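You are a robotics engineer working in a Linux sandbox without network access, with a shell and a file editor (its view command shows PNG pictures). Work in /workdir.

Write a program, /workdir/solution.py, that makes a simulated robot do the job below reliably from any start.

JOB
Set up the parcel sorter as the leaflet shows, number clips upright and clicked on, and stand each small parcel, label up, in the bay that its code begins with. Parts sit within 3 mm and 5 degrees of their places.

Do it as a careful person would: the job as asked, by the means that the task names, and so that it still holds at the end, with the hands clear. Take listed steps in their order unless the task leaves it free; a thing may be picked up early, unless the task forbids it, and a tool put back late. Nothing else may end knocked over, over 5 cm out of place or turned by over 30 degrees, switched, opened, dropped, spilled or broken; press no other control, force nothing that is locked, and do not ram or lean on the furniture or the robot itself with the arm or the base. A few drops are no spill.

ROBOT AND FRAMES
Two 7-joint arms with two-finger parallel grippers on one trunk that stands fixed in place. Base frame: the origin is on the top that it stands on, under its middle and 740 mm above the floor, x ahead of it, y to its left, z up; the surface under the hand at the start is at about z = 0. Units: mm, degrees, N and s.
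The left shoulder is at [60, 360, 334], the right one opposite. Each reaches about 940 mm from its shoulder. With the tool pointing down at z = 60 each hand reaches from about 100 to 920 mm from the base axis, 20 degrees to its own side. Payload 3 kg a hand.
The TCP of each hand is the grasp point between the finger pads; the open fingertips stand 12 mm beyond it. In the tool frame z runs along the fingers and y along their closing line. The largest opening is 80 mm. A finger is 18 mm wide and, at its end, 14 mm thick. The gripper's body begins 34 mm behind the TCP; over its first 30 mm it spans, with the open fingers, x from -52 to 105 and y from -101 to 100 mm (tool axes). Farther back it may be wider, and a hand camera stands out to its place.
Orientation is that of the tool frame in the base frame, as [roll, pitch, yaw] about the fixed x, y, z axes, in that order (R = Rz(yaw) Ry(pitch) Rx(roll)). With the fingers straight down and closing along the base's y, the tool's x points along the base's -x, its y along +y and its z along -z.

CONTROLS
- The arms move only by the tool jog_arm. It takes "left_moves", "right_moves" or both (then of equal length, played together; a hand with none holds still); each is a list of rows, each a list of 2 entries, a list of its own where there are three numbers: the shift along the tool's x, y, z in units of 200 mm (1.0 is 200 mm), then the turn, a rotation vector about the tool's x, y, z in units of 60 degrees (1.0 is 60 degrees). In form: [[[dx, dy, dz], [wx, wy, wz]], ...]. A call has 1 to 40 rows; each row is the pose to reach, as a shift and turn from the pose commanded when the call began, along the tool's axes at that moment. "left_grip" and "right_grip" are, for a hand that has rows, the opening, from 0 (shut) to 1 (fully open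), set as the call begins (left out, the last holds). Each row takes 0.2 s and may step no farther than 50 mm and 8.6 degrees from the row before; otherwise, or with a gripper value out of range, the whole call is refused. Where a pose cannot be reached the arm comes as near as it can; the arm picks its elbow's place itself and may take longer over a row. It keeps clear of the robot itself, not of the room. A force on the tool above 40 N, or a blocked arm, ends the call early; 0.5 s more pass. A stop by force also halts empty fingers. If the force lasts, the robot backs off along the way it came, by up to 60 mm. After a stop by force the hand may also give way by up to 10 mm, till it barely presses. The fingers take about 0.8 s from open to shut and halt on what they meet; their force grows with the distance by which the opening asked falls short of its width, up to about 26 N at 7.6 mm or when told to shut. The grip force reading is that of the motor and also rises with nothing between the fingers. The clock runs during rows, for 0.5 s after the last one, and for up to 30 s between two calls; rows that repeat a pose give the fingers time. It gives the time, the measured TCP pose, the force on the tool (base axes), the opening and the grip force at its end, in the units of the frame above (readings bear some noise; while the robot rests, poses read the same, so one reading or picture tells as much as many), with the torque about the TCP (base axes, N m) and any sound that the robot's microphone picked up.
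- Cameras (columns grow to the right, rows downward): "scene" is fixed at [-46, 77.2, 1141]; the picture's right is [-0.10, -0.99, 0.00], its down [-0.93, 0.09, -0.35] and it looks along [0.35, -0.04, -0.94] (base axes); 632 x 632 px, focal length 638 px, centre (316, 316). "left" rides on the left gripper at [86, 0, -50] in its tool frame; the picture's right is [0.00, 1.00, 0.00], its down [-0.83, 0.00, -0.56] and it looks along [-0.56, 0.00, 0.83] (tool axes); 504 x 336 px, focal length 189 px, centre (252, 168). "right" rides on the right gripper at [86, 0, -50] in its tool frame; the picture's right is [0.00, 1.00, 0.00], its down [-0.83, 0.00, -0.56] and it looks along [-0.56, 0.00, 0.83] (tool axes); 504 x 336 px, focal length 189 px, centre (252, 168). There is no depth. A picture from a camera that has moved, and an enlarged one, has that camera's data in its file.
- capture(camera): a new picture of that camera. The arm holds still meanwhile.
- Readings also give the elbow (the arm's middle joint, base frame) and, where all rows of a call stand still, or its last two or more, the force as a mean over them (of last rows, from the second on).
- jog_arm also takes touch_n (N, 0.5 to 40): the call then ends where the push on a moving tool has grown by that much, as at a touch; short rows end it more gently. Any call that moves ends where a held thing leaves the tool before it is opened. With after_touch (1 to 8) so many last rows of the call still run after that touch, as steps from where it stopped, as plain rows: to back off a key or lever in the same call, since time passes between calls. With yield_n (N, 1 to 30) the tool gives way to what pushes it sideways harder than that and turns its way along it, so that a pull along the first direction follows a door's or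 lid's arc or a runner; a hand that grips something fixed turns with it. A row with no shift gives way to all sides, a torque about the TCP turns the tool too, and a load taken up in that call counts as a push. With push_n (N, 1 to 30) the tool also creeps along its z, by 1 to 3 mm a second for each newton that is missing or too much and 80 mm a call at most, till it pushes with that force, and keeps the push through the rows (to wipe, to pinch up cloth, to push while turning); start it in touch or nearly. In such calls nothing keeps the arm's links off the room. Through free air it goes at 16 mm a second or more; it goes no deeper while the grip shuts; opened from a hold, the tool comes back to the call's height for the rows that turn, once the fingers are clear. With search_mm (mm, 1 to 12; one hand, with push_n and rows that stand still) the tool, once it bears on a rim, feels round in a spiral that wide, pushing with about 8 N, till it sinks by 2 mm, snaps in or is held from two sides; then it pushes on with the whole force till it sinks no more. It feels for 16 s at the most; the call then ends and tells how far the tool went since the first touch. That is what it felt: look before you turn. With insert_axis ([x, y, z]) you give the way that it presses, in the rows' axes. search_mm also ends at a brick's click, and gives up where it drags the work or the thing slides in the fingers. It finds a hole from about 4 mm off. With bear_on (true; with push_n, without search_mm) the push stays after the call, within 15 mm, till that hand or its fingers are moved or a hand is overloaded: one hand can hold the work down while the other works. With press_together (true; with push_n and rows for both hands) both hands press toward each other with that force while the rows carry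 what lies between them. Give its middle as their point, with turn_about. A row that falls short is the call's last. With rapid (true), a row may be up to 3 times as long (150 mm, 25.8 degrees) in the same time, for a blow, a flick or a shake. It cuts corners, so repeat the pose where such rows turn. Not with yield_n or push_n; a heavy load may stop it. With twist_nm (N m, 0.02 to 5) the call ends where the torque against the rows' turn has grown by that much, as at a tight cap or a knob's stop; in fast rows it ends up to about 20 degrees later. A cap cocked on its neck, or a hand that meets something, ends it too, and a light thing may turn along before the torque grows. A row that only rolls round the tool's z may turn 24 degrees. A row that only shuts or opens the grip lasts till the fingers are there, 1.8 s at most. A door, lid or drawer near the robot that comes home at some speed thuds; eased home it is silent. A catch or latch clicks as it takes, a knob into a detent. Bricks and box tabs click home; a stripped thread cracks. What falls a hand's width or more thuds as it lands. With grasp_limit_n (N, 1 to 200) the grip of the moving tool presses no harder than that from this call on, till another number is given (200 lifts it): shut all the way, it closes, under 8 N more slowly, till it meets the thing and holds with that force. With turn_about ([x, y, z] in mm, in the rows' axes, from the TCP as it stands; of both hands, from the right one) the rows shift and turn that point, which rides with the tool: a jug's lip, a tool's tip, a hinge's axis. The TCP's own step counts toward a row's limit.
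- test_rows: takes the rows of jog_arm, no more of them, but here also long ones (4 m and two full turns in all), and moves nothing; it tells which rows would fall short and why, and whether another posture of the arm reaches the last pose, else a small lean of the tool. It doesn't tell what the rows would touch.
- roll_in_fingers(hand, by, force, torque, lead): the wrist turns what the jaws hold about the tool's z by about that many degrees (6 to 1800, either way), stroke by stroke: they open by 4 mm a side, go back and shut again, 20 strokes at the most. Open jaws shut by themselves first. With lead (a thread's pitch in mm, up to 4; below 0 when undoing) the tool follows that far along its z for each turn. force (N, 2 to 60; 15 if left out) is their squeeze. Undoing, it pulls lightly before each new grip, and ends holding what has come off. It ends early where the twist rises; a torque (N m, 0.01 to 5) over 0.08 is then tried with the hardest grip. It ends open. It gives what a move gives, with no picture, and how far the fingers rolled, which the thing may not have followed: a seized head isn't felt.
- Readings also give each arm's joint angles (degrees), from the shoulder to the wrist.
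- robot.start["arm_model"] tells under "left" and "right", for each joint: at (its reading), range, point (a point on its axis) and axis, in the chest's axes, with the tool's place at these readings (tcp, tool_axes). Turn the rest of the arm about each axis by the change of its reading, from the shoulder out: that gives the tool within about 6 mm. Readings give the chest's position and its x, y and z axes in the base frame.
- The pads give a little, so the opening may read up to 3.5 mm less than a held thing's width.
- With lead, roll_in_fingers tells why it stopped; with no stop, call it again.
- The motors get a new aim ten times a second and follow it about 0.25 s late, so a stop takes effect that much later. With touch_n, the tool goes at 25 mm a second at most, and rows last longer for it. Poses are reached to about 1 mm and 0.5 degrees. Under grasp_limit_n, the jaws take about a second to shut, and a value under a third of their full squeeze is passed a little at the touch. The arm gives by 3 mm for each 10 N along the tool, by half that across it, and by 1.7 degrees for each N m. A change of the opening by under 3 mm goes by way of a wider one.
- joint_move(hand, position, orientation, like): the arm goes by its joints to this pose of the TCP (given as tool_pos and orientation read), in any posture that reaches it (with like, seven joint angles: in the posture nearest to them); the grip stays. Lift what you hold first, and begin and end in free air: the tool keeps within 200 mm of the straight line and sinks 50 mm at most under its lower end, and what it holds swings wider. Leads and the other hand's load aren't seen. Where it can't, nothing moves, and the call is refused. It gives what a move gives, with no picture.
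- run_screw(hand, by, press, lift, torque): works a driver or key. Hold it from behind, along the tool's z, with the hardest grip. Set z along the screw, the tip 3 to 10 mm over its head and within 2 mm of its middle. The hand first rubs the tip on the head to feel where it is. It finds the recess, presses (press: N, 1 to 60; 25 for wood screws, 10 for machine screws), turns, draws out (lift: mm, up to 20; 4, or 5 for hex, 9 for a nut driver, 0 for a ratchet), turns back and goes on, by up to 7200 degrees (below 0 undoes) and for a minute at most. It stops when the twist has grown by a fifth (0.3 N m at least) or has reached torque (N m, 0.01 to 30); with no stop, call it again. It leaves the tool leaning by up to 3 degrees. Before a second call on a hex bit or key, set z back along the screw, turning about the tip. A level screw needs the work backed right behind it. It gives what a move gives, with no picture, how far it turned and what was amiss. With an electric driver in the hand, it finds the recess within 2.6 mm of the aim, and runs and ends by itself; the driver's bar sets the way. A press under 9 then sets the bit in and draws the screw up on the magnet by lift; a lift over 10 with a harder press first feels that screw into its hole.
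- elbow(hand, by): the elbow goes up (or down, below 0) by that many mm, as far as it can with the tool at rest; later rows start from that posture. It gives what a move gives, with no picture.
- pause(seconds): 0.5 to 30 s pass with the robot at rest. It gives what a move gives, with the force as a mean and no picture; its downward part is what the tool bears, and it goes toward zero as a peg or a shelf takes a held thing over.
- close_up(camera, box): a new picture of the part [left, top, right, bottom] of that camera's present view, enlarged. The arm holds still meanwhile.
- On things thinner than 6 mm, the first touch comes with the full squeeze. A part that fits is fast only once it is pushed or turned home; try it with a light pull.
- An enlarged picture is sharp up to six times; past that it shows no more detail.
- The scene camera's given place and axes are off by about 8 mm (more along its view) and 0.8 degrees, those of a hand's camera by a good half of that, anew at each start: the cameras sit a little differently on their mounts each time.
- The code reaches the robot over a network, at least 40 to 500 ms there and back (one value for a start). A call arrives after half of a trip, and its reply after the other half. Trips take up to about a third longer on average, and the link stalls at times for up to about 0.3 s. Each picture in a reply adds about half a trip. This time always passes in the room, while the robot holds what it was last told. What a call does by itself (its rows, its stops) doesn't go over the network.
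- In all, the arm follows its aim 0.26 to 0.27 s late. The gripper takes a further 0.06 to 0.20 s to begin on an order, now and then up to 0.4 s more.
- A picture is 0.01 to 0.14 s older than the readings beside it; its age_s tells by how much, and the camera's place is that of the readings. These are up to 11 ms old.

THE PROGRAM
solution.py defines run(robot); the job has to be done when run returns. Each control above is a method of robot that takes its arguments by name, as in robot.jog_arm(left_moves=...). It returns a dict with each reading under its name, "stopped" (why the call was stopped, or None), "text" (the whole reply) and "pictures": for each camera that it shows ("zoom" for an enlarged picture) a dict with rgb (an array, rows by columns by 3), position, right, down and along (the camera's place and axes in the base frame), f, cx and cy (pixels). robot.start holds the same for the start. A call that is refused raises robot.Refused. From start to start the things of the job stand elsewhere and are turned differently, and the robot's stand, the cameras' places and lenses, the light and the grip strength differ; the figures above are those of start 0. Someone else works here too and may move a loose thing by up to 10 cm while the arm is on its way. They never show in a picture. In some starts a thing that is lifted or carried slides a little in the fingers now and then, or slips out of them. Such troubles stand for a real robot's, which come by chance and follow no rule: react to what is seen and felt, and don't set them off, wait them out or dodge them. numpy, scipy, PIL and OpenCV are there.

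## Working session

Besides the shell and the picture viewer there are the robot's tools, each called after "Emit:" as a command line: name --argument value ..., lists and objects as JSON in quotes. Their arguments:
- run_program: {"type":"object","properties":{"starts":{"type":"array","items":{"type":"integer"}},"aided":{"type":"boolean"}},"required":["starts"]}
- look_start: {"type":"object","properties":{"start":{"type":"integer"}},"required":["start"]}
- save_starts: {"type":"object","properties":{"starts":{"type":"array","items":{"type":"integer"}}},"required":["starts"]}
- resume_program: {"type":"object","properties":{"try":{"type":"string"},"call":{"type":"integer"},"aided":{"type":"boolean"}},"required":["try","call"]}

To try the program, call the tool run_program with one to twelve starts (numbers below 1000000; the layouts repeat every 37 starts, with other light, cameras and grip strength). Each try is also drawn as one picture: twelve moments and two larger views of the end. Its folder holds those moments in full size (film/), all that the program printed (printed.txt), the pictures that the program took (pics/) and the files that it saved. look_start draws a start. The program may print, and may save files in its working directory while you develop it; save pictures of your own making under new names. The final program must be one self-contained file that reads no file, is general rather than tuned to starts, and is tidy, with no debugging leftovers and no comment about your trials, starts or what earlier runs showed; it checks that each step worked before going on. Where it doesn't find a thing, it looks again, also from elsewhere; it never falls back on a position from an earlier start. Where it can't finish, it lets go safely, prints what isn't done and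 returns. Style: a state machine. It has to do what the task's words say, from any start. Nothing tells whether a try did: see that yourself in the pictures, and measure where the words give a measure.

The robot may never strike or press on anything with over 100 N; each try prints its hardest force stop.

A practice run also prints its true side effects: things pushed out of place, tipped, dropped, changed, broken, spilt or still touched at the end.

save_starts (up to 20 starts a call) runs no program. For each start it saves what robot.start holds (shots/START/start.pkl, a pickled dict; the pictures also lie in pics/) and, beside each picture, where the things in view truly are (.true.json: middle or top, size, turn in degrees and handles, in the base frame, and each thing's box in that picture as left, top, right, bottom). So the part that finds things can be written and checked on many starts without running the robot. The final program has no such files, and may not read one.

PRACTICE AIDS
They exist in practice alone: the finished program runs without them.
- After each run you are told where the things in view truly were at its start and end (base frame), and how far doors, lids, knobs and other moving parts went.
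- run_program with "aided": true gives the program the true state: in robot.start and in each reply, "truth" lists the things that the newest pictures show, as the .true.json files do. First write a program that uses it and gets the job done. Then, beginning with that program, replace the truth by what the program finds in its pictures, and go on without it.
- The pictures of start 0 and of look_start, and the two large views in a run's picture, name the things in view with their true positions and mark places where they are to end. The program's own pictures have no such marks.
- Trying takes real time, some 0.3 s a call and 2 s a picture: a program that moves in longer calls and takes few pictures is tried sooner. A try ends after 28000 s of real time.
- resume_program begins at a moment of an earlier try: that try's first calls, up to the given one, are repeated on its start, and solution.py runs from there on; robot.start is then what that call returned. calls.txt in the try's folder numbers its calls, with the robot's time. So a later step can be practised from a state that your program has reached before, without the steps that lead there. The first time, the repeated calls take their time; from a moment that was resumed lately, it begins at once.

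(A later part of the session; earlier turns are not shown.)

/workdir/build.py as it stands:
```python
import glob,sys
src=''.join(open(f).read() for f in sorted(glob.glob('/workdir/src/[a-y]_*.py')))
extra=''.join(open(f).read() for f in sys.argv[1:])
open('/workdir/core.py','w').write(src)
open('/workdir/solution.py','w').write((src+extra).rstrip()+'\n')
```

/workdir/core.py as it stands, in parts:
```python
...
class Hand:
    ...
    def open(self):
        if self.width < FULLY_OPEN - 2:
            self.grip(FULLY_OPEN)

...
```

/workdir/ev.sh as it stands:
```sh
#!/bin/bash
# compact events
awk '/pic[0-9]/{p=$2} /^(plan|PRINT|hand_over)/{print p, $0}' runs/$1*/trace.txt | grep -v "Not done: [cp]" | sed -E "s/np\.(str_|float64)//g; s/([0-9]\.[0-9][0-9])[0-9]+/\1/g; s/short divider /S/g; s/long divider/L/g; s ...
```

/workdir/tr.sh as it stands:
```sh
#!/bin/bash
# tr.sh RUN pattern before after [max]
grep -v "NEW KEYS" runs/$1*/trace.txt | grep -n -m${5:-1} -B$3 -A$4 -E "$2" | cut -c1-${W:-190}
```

```bash
cd /workdir && for s in 227 233 235; do echo == $s; ./tr.sh 051_start$s "SETBACK" 7 0 | cut -c1-170; ./ev.sh 051_start$s | grep -A2 "did not"; done; echo == 232;  ./tr.sh 051_start232 "SETBACK" 9 1 | cut -c1-190; echo == 236;  ./tr.sh 051_start236 "SETBACK" 4 0 | cut -c1-190
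```

```text
== 227
407-  #342 t529 joint l [ 525.5 -101.9   99.8] w 79.7 F [-0.2 -0.5  0.7] M [-4  2  2]    [ 43  36   2 103  -2  41  25]
408-  #343 pic54 close_up
409-confirm left clip 4 -> True cpu0.0
410-  #344 t532 jog_a l [ 526.2 -102.4   99.7] w 46.0 F [ 0.5  0.2 -0.7] M [3 0 2] {'left_grip': 0.575}   
411-  #345 t536 jog_a l [ 525.1 -102.6   19.8] w 46.0 F [0.4 0.3 0.8] M [ 3 -4  2] {'touch_n': 5}   
412-  #346 t537 jog_a l [ 526.1 -103.    16.2] w 46.0 F [0. 0. 0.] M [-2 -1 -5] {'touch_n': 5}   
413-  #347 t538 jog_a l [ 526.  -103.    16.1] w 0.3 F [ 0.1 -0.3 -0.4] M [ 3  0 -1] {'left_grip': 0.0}   
414:take SETBACK the fingers did not shut on clip 4
pic54 the fingers did not shut on clip 4.
pic69 plan clip 4 -> Tclip 4 left grasp P[0. 0. 6.][180. 15. 0.] cost 5.6 pick 2.3 open 35 put 2.7 open 25 
pic73 plan clip 5 -> Tclip 5 right grasp P[ 0. 0. 12.][180. -25. 71.] cost 15.2 pick 6.8 open 50 put 0.4 open 40 
== 233
709-  #588 t852 joint r [ 415.4 -315.1  156.2] w 79.7 F [-0.3 -0.6 -0.1] M [ 0  1 -1]    [  8 -12   0 164   0  29  90]
710-  #589 pic87 close_up
711-confirm right parcel 5 -> True cpu0.0
712-  #590 t854 jog_a r [ 414.2 -314.8  156.3] w 68.8 F [ 0.4 -0.4  0.1] M [4 1 0] {'right_grip': 0.8625}   
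713-  #591 t859 jog_a r [ 413.8 -314.8   61. ] w 68.8 F [-0.5 -0.6  0.3] M [ 1 -1  5] {'touch_n': 5}   
714-  #592 t860 jog_a r [ 413.7 -314.8   58.6] w 68.8 F [ 0.2 -0.2  0.6] M [ 0  3 -1] {'touch_n': 5}   
715-  #593 t861 jog_a r [ 413.7 -314.7   58.6] w 0.0 F [ 0.8  0.4 -0.5] M [0 4 0] {'right_grip': 0.0}   
716:take SETBACK the fingers did not shut on parcel 5
pic87 the fingers did not shut on parcel 5.
pic101 plan parcel 5 -> Tparcel 5 right grasp P[ 0. 0. 29.][180. 0. 0.] cost 6.7 pick 3.0 open 69 put 3.0 open 59 
pic105 plan parcel 6 -> Tparcel 6 right grasp None cost 6.9 pick 8.4 open 5 put 8.4 open 5 
== 235
342-  #285 t449 joint l [127.2  38.6 106.1] w 80.3 F [-1.2 -0.2  0.3] M [-3 -3  0]    [138 -14 -68 170  10  13 -93]
343-  #286 pic50 close_up
344-confirm left clip 3 -> True cpu0.0
345-  #287 t452 jog_a l [127.6  38.4 106.1] w 29.4 F [-0.7 -0.4 -0.3] M [ 1  1 -1] {'left_grip': 0.3625}   
346-  #288 t456 jog_a l [126.8  38.1  25.3] w 29.4 F [ 0.  -0.3  0. ] M [ 0  2 -3] {'touch_n': 5}   
347-  #289 t458 jog_a l [127.1  38.2  21.4] w 29.4 F [ 0.2 -0.3  0.7] M [ 1 -2  0] {'touch_n': 5}   
348-  #290 t459 jog_a l [127.1  38.2  21.4] w 0.0 F [-0.1 -0.2 -0.5] M [-1 -1  1] {'left_grip': 0.0}   
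349:take SETBACK the fingers did not shut on clip 3
pic50 the fingers did not shut on clip 3.
pic65 plan clip 3 -> Tclip 3 left grasp P[ 0. 0. 12.][180. -25. 180.] cost 7.7 pick 6.6 open 35 put 0.2 open 25 
pic69 plan clip 4 -> Tclip 4 left grasp P[ 8. -4.1 12. ][180. -25. 152.6] cost 13.6 pick 9.7 open 46 put 0.2 open 36 
== 232
728-  #603 t834 joint r [ 511.2 -495.2  366.3] w 80.1 F [-0.1 -0.3 -0.9] M [0 0 0]    [-19 -14   3 130  -1  65 -10]
729-  #604 t838 joint r [   7.3 -662.3  491.3] w 80.1 F [ 0.5 -0.1  0.1] M [-1  2 -3]    [-97 -45  -2 135  -1  90   2]
730-  #605 t841 joint l [511.3 295.6 315.1] w 79.6 F [-0.1  0.3 -0.4] M [-4  2  0]    [-15  -9  26 129  -5  70  27]
731-  #606 t844 joint l [ 123.4 -165.8  146.1] w 79.6 F [-0.1  0.   1.1] M [-1  0 -1]    [ 34  26  47 123 -10  50  54]
732-  #607 pic85 close_up
733-confirm left parcel 5 -> True cpu0.0
734-  #608 t846 jog_a l [ 123.3 -165.8  146. ] w 69.5 F [ 0.1  0.2 -0.2] M [-1 -1  2] {'left_grip': 0.8625}   
735-  #609 t848 jog_a l [ 123.6 -166.6  114.2] w 69.5 F [ 0.5 -0.3 -0.5] M [ 0  0 -1] {'touch_n': 5}   
736-  #610 t849 jog_a l [ 123.6 -166.6  114.3] w 69.5 F [ 0.   0.6 -0.4] M [ 2  3 -3] {'touch_n': 5}   
737:take SETBACK the left arm does not reach parcel 5
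738-PRINT Setback: the left arm does not reach parcel 5.
== 236
621-  #518 pic75 close_up
622-confirm right parcel 1 -> True cpu0.0
623-  #519 t809 jog_a r [ 336.8 -384.7  155.7] w 70.9 F [0.4 0.2 0.5] M [-1 -5 -1] {'right_grip': 0.8875}   
624-  #520 t813 jog_a r [ 338.2 -383.9   76.2] w 70.9 F [0.6 0.5 0.8] M [4 0 0] {'touch_n': 5} stopped in row 18 (right hand): the force on the tool changed by as much as was asked; the comm
625:take SETBACK the hand met something on its way to parcel 1
```

```bash
cd /workdir && ./tr.sh 051_start230 "does not sit" 32 3 | cut -c1-170
```

```text
573-confirm left parcel 1 -> True cpu0.0
574-plan parcel 2 -> T(parcel 2 left grasp P[ 6.  0. 26.][180.   0. 180.] cost 1.1 pick 0.3 open 67 put 0.0 open 57 goal P[347.4 104.3  41.8][  0.   0. -90.]) cpu0.0
575-  #477 t800 joint l [ 489.  -218.   160.1] w 79.6 F [ 0.3 -0.3  0.1] M [-1  0  3]    [55 41 -2 84  2 55 69]
576-  #478 pic70 close_up
577-confirm left parcel 2 -> True cpu0.0
578-  #479 t802 jog_a l [ 488.9 -215.5  159.8] w 66.6 F [-0.8 -0.1  0.1] M [ 3  2 -1] {'left_grip': 0.8375}   
579-  #480 t807 jog_a l [ 490.3 -215.5   64.7] w 66.6 F [ 0.   0.3 -0.3] M [-2  4  2] {'touch_n': 5}   
580-  #481 t808 jog_a l [ 489.6 -215.9   62.4] w 66.6 F [ 0.4 -0.1 -0.5] M [ 2 -2  0] {'touch_n': 5}   
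581-  #482 t810 jog_a l [ 489.6 -216.1   62.5] w 48.7 F [-0.4 -0.6  0. ] M [-3  3  1] {'left_grip': 0.0}   
582-  #483 pic71 close_up
583-held_pose left P[ 6.1  0.  26.5][180.   -0.1 180. ] -> P[ 6.3 -0.2 26.3][179.7  -0.6 179.9] cpu0.0
584-  #484 t813 jog_a l [ 489.  -215.2  159.4] w 48.7 F [ 0.1  0.4 -2.7] M [0 0 0]    
585-take T(parcel 2 left grasp P[ 6.  0. 26.][180.   0. 180.] cost 1.1 pick 0.3 open 67 put 0.0 open 57 goal P[347.4 104.3  41.8][  0.   0. -90.]) -> None cpu0.1
586-  #485 t817 joint l [347.3  98.  160.2] w 48.7 F [ 0.1 -0.5 -1.4] M [-1  2  0]    [ 45  -8  -3 158   0  30 -47]
587-  #486 pic72 close_up
588-held_pose left P[ 6.3 -0.2 26.3][179.7  -0.6 179.9] -> P[ 5.7 -0.  26.2][179.8  -0.5 180. ] cpu0.0
589-  #487 t818 jog_a l [347.3  98.1 159.8] w 48.7 F [ 0.1  0.4 -1.7] M [ 2 -2 -2]    
590-  #488 t823 jog_a l [347.6  99.   74.2] w 48.7 F [-0.3  0.6 -1.5] M [-2 -1 -1] {'touch_n': 3}   
591-  #489 t824 jog_a l [347.9  99.   70.9] w 48.7 F [ 0.4 -0.8 -1.1] M [-2 -1  0]    
592-  #490 t825 jog_a l [347.2 100.2  68.8] w 48.7 F [ 0.3 -1.2 -1.2] M [2 0 0]    
593-  #491 t827 jog_a l [348.1  98.8  68.4] w 48.7 F [-0.7  1.1  5.3] M [12 -4  4]    
594-  #492 t828 jog_a l [346.8  98.5  70.7] w 48.7 F [-0.2 -0.7 -1.9] M [ 1  5 -1]    
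595-  #493 t829 jog_a l [348.2  97.8  68.7] w 48.7 F [ 0.5 -0.5 -0.1] M [ 0 -5 -1]    
596-  #494 t831 jog_a l [348.   97.8  68.6] w 48.7 F [1.1 1.5 7.5] M [16  2 -5]    
597-  #495 t832 jog_a l [347.9  97.6  68.6] w 48.7 F [-0.3  1.7  5. ] M [ 6 -4  3]    
598-  #496 t834 jog_a l [347.9  97.7  68.7] w 57.1 F [ 0.2  1.2 -0.4] M [1 0 3] {'left_grip': 0.7125}   
599-  #497 t835 jog_a l [347.4  98.5  70.5] w 57.1 F [-0.4  0.5 -0.8] M [1 0 0]    
600-  #498 t837 jog_a l [347.6  98.9 159.2] w 57.1 F [-0.3  0.3 -0.8] M [-1 -3 -1]    
601-  #499 t839 jog_a l [347.8  98.7 159.6] w 79.9 F [-0.5  0.6 -0.3] M [5 0 1] {'left_grip': 1.0}   
602-put  P[347.4 104.3  41.8][  0.   0. -90.] True -> None cpu0.1
603-  #500 pic73 close_up
604-confirm left parcel 2 -> True cpu0.0
605:PRINT Setback: parcel 2 does not sit as it should.
606-plan parcel 2 -> T(parcel 2 left grasp P[ 6.  0. 26.][180.   0. 180.] cost 0.3 pick 0.2 open 67 put 0.0 open 57 goal P[347.4 104.3  41.8][  0.   0. -90.]) cpu0.0
607-  #501 t840 joint l [348.1  96.4 159.4] w 79.9 F [ 0.4 -0.5  0.3] M [-2 -1  4]    [ 44  -8  -2 158   0  30 -47]
608-  #502 pic74 close_up
```

```bash
cd /workdir && awk 'length>120{n++} length>125{m++} length>130{print FILENAME":"FNR": "length} END{print n,m}' src/*.py; python -m pyflakes core.py 2>&1 | head; cat src/a_geometry.py src/e_planner.py
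```

```text
src/e_transfer.py:354: 136
src/g_looks.py:213: 134
src/j_skills.py:123: 132
37 9
python3.13: No module named pyflakes
"""Sets up the parcel sorter: dividers, number clips and parcels, in the leaflet's order.

Lengths are in mm and angles in degrees. A pose is a 4 x 4 matrix, in the base frame unless
its name says otherwise. The state machine is the class Job at the end of the file.
"""
import itertools
from dataclasses import dataclass, field, replace
from functools import lru_cache

import cv2
import numpy as np
from scipy import ndimage, optimize
from scipy.spatial.transform import Rotation

# ---------------------------------------------------------------------------- geometry

X, Y, Z = range(3)
inverse = np.linalg.inv
norm = np.linalg.norm


def turn(axis, degrees):
    """Rotation matrices about a coordinate axis."""
    angle = np.radians(np.asarray(degrees, float))
    i, j = (axis + 1) % 3, (axis + 2) % 3
    matrix = np.zeros(angle.shape + (3, 3))
    matrix[..., axis, axis] = 1
    matrix[..., i, i] = matrix[..., j, j] = np.cos(angle)
    matrix[..., j, i], matrix[..., i, j] = np.sin(angle), -np.sin(angle)
    return matrix


def pose(position=(0, 0, 0), rotation=np.eye(3)):
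    matrix = np.zeros(np.shape(rotation)[:-2] + (4, 4))
    matrix[..., :3, :3], matrix[..., :3, 3], matrix[..., 3, 3] = rotation, position, 1
    return matrix


def flat(x, y, z, yaw=0.0):
    return pose((x, y, z), turn(Z, yaw))


def twist(six):
    """The pose of a shift followed by a rotation vector."""
    return pose(six[:3], Rotation.from_rotvec(six[3:], degrees=True).as_matrix())


def untwist(matrix):
    return np.r_[matrix[:3, 3], Rotation.from_matrix(matrix[:3, :3]).as_rotvec(degrees=True)]


def shifted(matrix, shift):
    return pose(shift) @ matrix


def raised(matrix, by):
    return shifted(matrix, (0, 0, by))


def apply(matrix, points):
    points = np.asarray(points, float)
    moved = np.atleast_2d(points) @ np.swapaxes(matrix[..., :3, :3], -1, -2) + matrix[..., None, :3, 3]
    return moved if points.ndim > 1 else moved[..., 0, :]


def yaw_of(matrix):
    return np.degrees(np.arctan2(matrix[1, 0], matrix[0, 0]))


def angle_between(a, b):
    return abs((a - b + 180) % 360 - 180)


def difference(a, b):
    """Distance and angle between two poses."""
    six = untwist(inverse(a) @ b)
    return norm(six[:3]), norm(six[3:])


def corners(size):
    return np.array(list(itertools.product((-0.5, 0.5), repeat=3))) * size


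def box_surface(low, high, step):
    lines = [np.linspace(a, b, int(np.ceil((b - a) / step)) + 1) for a, b in zip(low, high)]
    points = np.stack(np.meshgrid(*lines), -1).reshape(-1, 3)
    return points[(np.isclose(points, low) | np.isclose(points, high)).any(1)]


def lattice(x, y, step):
    """Level shifts of up to x and y either way."""
    lines = (np.arange(-(half // step), half // step + 1) * step for half in (x, y))
    return np.stack(np.meshgrid(*lines, [0]), -1).reshape(-1, 3)


class Setback(Exception):
    """A step did not work; the state machine looks again and tries anew."""


class Slip(Setback):
    """A part has fallen out of the fingers."""


# ---------------------------------------------------------------------------- postures and routes

LEAST_GAP = 7.0  # between the spheres of links where an arm stands


@dataclass(eq=False)
class Viewpoint:
    hand: object
    heading: float
    slope: float
    joints: np.ndarray
    park: tuple
    strain: float


def link_gap(links, obstacles):
    """The least gap that an arm's spheres keep from the bench and the things on it."""
    return np.minimum(obstacles.clearance(links[..., :3], links[..., 3]), (links[..., Z] - links[..., 3]).min(-1))


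def winding_way(start, end, limits, clear):
    """A way found by growing branches at random from both ends until two can be joined, or None."""
    random = np.random.default_rng(0)
    trees = [[start]], [[end]]  # each branch lists the postures from its root on

    def nearest(tree, joints):
        return tree[norm(np.array([branch[-1] for branch in tree]) - joints, axis=1).argmin()]

    for attempt in range(3000):
        side = attempt % 2
        aim = np.clip(start + (end - start) * random.random() + random.normal(0, 35, len(start)), *limits.T)
        branch = nearest(trees[side], aim)
        tip = branch[-1] + (aim - branch[-1]) * min(1, random.uniform(5, 40) / norm(aim - branch[-1]))
        if clear(branch[-1], tip):
            trees[side].append(branch + [tip])
            other = nearest(trees[1 - side], tip)
            if clear(tip, other[-1]):
                way = (branch + [tip] + other[::-1])[::1 - 2 * side]
                for k, stop in enumerate(way[:-2]):
                    del way[k + 1:next((m for m in range(len(way) - 1, k + 1, -1) if clear(way[k], way[m])), 0)]
                return way
    return None


class Navigator:
    """Finds postures and routes that keep the arms clear of the bench and of the robot itself."""

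    def __init__(self, world, hands):
        self.world, self.hands = world, hands
        self.columns = Obstacles().add_columns(hands)
        self.feet = np.vstack([LINK_SPHERES[0] + (*hand.arm.shoulder[:2], 0, 0) for hand in hands])

    def other(self, hand):
        return next(h for h in self.hands if h is not hand)

    def parking(self, hand, spheres):
        """The park in which the other arm is best out of the way of these spheres, and the gap."""
        idle, options = self.other(hand), []
        for park in sorted(PARKS, key=lambda park: park != idle.parked):
            options.append((park, sphere_gap(idle.arm.parked_spheres(park), spheres).min()))
            if options[-1][1] > 28:
                break
        return max(options, key=lambda option: option[1])

    def clears_feet(self, tools):
        """Whether the gripper keeps off both arms' feet at all these poses."""
        return sphere_gap(gripper_spheres(tools), self.feet) >= LEAST_GAP

    def posture(self, hand, tools, obstacles, limit=np.inf):
        """Joints for the first tool pose from which the others can be reached, parking, and a strain under the limit."""
        arm, options = hand.arm, []
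        if not self.clears_feet(tools):
            return None
        for tool in reversed(tools):
            options.insert(0, arm.postures(tool))
            if sum(strain.min(initial=np.inf) for _, strain in options) >= limit * len(tools):
                return None
        chains, strain = [options[0][0][::2]], options[0][1][::2]
        for others, other_strain in options[1:]:
            steps = np.abs(chains[-1][:, None, [4, 6]] - others[:, [4, 6]]).sum(-1)
            effort = other_strain + np.maximum(0, steps - 20) / 25
            chains.append(others[effort.argmin(1)])
            strain = strain + effort.min(1)
        chains, strain, best = np.stack(chains, 1), strain / len(tools), None
        for batch in np.split(np.argsort(strain), (1, 10)):
            batch = batch[strain[batch] < limit]
            if not len(batch):
                break
            spheres = arm.spheres(chains[batch])
            own_gap = sphere_gap(spheres[..., arm.TRUNK, :], spheres[..., arm.DISTAL, :]).min(1)
            room_gap = link_gap(spheres[..., arm.LINKS, :], obstacles).min(1)
            costs = strain[batch] + np.maximum(0, 25 - own_gap) / 8 + np.maximum(0, 18 - room_gap) / 4
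            usable = np.flatnonzero((own_gap > LEAST_GAP) & (room_gap > LEAST_GAP))
            for index in usable[np.argsort(costs[usable])][::3]:
                if costs[index] < limit:
                    park, gap = self.parking(hand, spheres[index])
                    cost = costs[index] + max(0, 25 - gap) / 8
                    if gap > LEAST_GAP and cost < limit:
                        best, limit = (chains[batch[index], 0], park, cost), cost - 0.5
        return best

    def gaps(self, hand, joints, obstacles):
        """The least gap that an arm and its load keep in each of these postures."""
        arm, idle, load = hand.arm, self.other(hand), hand.load
        spheres = arm.spheres(joints)
        points = apply(arm.tool(joints), np.vstack([PALM[::3], finger_points(hand.width)[::2], load]))
        own = np.minimum(sphere_gap(spheres[:, arm.TRUNK], spheres[:, arm.DISTAL]),
                         sphere_gap(spheres, idle.arm.spheres(idle.joints)))
        # In a fast move the gripper strays from its way, so its gaps count for less.
        return np.min([0.55 * obstacles.clearance(points), 0.55 * points[..., Z].min(-1), own + 4,
                       link_gap(spheres[:, arm.LINKS], obstacles) + 4,
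                       self.columns.clearance(points[:, -len(load) - 1:])], 0)

    def routes(self, hand, end, obstacles):
        """Clear ways to a posture, each as the postures to pass; the lowest and shortest come first."""
        arm, start = hand.arm, hand.joints
        ends = np.array([start, end])
        end_gaps = self.gaps(hand, ends, obstacles)

        def lifted(joints, height):
            tool = arm.tool(joints)
            if height <= tool[Z, 3] + 5:
                return joints
            options, strain = arm.postures(raised(tool, height - tool[Z, 3]))
            return options[np.argmin(norm(options - joints, axis=1) / 30 + strain)] if len(options) else joints

        def drawn_in(joints):
            neutral = arm.upright(0, -20, 130, 70)
            neutral[[0, 6]] = joints[0] + joints[2], np.clip(joints[6] + joints[4], *arm.limits[6] + (5, -5))
            return neutral

        def clear(a, b):
            """A way has to keep a good gap, but for the stretches near an end that is itself tighter."""
            count = int(max(np.abs(b - a).max() / 5, norm(arm.tool(b) - arm.tool(a)) / 18)) + 3
            joints = np.linspace(a, b, count)
            slack = np.maximum(0, np.abs(joints[:, None] - ends).max(-1) - 12) / 3
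            return (self.gaps(hand, joints, obstacles) > np.minimum(14, (end_gaps - 1.5 + slack).min(1))).all()

        low, high = sorted(arm.tool(ends)[:, Z, 3])
        ways = [[]] + [[lifted(start, z), lifted(end, z)] for z in (high, low + 45, low + 90, low + 150, 330, 420)]
        ways += [[lifted(start, z), drawn_in(start), drawn_in(end), lifted(end, z)] for z in (0, low + 70, low + 150, 330)]
        for way in dict.fromkeys(tuple(dict.fromkeys(map(tuple, [start, *way, end]))) for way in ways):
            stops = np.array(way)
            if all(map(clear, stops, stops[1:])):
                yield stops[1:]
        way = end_gaps.min() > -10 and winding_way(start, end, arm.limits + (6, -6), clear)
        if way:
            yield way[1:]

    def viewpoints(self, hand, target, distance, headings=range(0, 360, 30), slopes=(85, 70, 55, 40)):
        """Postures from which the hand's camera looks at a point."""
        obstacles = self.world.obstacles()
        for slope, heading in itertools.product(slopes, headings):
            camera = turn(Z, heading) @ DOWN @ turn(Y, slope - 90) @ turn(Z, 90) @ turn(X, -8)
            sight = turn(Z, heading) @ turn(Y, slope) @ (distance, 0, 0)
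            tool = pose(target - sight, camera) @ inverse(hand.lens)
            if hand.within_reach(tool) and obstacles.clearance(apply(tool, np.vstack([PALM, finger_points(80)]))) > 20:
                found = self.posture(hand, [tool], obstacles)
                if found:
                    yield Viewpoint(hand, heading, slope, *found)
```

```bash
cd /workdir && python build.py dev_log.py && cat > lint.py <<'EOF'
import ast,re,collections
s=open('/workdir/core.py').read(); t=ast.parse(s)
words=collections.Counter(re.findall(r'[A-Za-z_]\w*',re.sub(r'""".*?"""|#[^\n]*','',s,flags=re.S)))
print('once:',[w for w in words if words[w]==1 and any((isinstance(n,(ast.FunctionDef,ast.ClassDef)) and n.name==w) or (isinstance(n,ast.Name) and isinstance(n.ctx,ast.Store) and n.id==w) or (isinstance(n,ast.alias) and n.name==w) or (isinstance(n,ast.Attribute) and isinstance(n.ctx,ast.Store) and n.attr==w) for n in ast.walk(t))])
for f in ast.walk(t):
    if isinstance(f,ast.FunctionDef):
        st={n.id for n in ast.walk(f) if isinstance(n,ast.Name) and isinstance(n.ctx,ast.Store)}|{a.arg for a in f.args.args}
        ld={n.id for n in ast.walk(f) if isinstance(n,ast.Name) and isinstance(n.ctx,ast.Load)}
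        u=st-ld-{'_','self'}
        if u: print(f.name,u)
print(re.findall(r'\n{4,}[^\n]*',s))
EOF
python lint.py; awk 'length>120{print FILENAME":"FNR": "$0}' src/*.py | sed 's/^src\///'
```

```text
once: ['numpy', 'ndimage', 'optimize', '__str__']
winding_way {'stop'}
[]
b_kit.py:15: TRAY_BLOCKS = [(-84, 84, -196, 196, FLOOR), (WALL_FACE, 84, -172, 172, WALL_TOP), (-84, -WALL_FACE, -172, 172, WALL_TOP)]
c_arm.py:13:                 (0, 25, -62, 40), (0, 92, -43, 30), (95, 0, -66, 30), (-39, 0, -42, 31), (0, -41, -6, 34), (0, 41, -6, 32)]
e_planner.py:70:         """Joints for the first tool pose from which the others can be reached, parking, and a strain under the limit."""
e_planner.py:141:         ways += [[lifted(start, z), drawn_in(start), drawn_in(end), lifted(end, z)] for z in (0, low + 70, low + 150, 330)]
e_transfer.py:7: PITCHES = {0: 0, 15: 1, -15: 1.2, 25: 2, -25: 2.4, 35: 3, -35: 4, 45: 4.5, -45: 5, 55: 6}  # of the tool, with their costs
e_transfer.py:87:         return [rest @ turn(axis, side * lean) for rest in rests for axis, lean in CLIP_LEANS.items() for side in (1, -1)
e_transfer.py:128:     leans = [(pitch, back) for pitch in PITCHES for back in (0, 9) if part.kind == "clip" and 2 * back <= abs(pitch) < 40]
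e_transfer.py:130:         tool = inverse(at) @ flat(*at[:2, 3], top - depth, yaw) @ pose((back * np.sign(pitch), 0, 0), DOWN @ turn(Y, pitch))
e_transfer.py:132:         found += [Grasp(tool, 24, cost + abs(shift) / 15, pose(tool[:3, Y] * shift), exact=False) for shift in (0, 20, -20)]
e_transfer.py:245:         room = tool[Z, Z] < -0.5 and hand.within_reach(tool) and self.room(part, goal, tool, obstacles, (4, 2.5, 1.5), -1.5)
e_transfer.py:280:             loose = [other.pose[:2, 3] for other in self.world.parts if not (other is part or other.done or other.pose is None)]
e_transfer.py:333:         """The pose of a divider in the air and the stances of two hands that hold it there with these grasps, or None."""
e_transfer.py:343:                 arms = [stance.hand.arm.spheres(stance.joints) - np.r_[stance.up * stance.lift, 0] for stance in stances]
e_transfer.py:354:         picks = [(grasp, pick) for grasp in grasps(part, part.pose) for pick in self.picks(part, part.pose, grasp, obstacles, HOPELESS)]
e_transfer.py:359:                    for (first, pick), (second, goal, put) in itertools.product(picks, fits) if put and put.hand is not pick.hand]
e_transfer.py:382:             rooms = (self.room(part, shifted(at, s), shifted(tool, s), obstacles, (PUSHER / 2,), width=0) for s in shifts)
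e_transfer.py:415:                 best = Transfer(part, None, stance, goal, replace(stance, tool=shifted(stance.tool, way * (distance + 5))), limit)
e_transfer.py:425:                 transfer = part.pose[Z, Z] > (0.7 if part.is_divider else 0.9) and self.direct(part, part.pose, obstacles)
e_transfer.py:439:         """A transfer of a part that is in the way at a site, if that is worth it; if needed, even of a fitted parcel."""
e_transfer.py:462:         helper = self.make_room(part, part.pose, lambda obstacles: self.hardness(part, part.pose, obstacles), not transfer)
e_transfer.py:467:         return helper or transfer or self.make_room(part, part.pose, lambda near: -near.clearance(skin, 0, 100).sum(), True)
g_looks.py:21: COLOURS = {1: (185, 50, 48), 2: (215, 108, 35), 3: (205, 173, 35), 4: (50, 133, 70), 5: (45, 90, 178), 6: (108, 60, 155)}
g_looks.py:41:     drawings = {"tray": [(-195, 201), (-117, 181), (-104, 213), (-182, 230)], "above": rectangle(110.4, 192.5, 46, 86.5),
g_looks.py:67:         spans = [(-length / 2, -3.1), (3.1, length / 2)] if part.kind == "short divider" else [(-length / 2, length / 2)]
g_looks.py:207:     """Rough poses of a divider round a place: the first picture, from above, gives the line of sight, and all the height."""
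g_looks.py:209:     poses = [pose((*near[:2], 25), turn(Z, yaw) @ turn(X, roll)) for yaw in np.arange(0, 180, step) for roll in rolls[:2]]
g_looks.py:213:         poses = [pose(seen[:3, 3], turn(Z, yaw_of(seen)) @ turn(Y, k * step) @ turn(X, roll)) for k in range(-5, 6) for roll in rolls]
g_looks.py:220:     for at in divider_sightings(part, edges.only("shape", every=2), pictures, near, (90, 45, 30, 60, 75, 105, 120, 135, 150), 3):
i_eyes.py:114:         """Whether a pixel shows a known part, the leaflet, the other kit or a wall. A fallen part may lie on another."""
i_eyes.py:185:         """Looks for a divider from several sides: at its last place, at its holder, in the tray and round the holder."""
i_eyes.py:188:         quarters = part.size * [(-0.25, 0, 0.25), (0.25, 0, 0.25)]  # if both lie in a known thing, it was that which showed
i_eyes.py:191:             hands = (self.mover.overlook(near, distance, heading + 20 * part.setbacks, slope) for heading, slope in SIDES)
i_eyes.py:210:                 for near in sorted(self.patches(self.wide_picture(hand), part.number, part), key=lambda at: norm(at - place)):
j_skills.py:35:         if part.is_divider and not part.upright and self.sink(hand, tool[Z, 3] - 3, 2.5):  # so flat that the tips must touch down
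j_skills.py:123:         gaps = self.world.obstacles([part]).clearance(apply(raised(tool, -2), finger_points(hand.width + SPRING)) + shifts[:, None])
j_skills.py:202:         part, kept = hand.part, 8 * (hand.part.kind == "clip")  # a clip stays pressed down, or the fingers might lift it
j_skills.py:209:             hand.jog(raised(hand.aim, top - 9.5 - apply(hand.aim, finger_points(0))[:, Z].min()))  # the tips are thinnest
```

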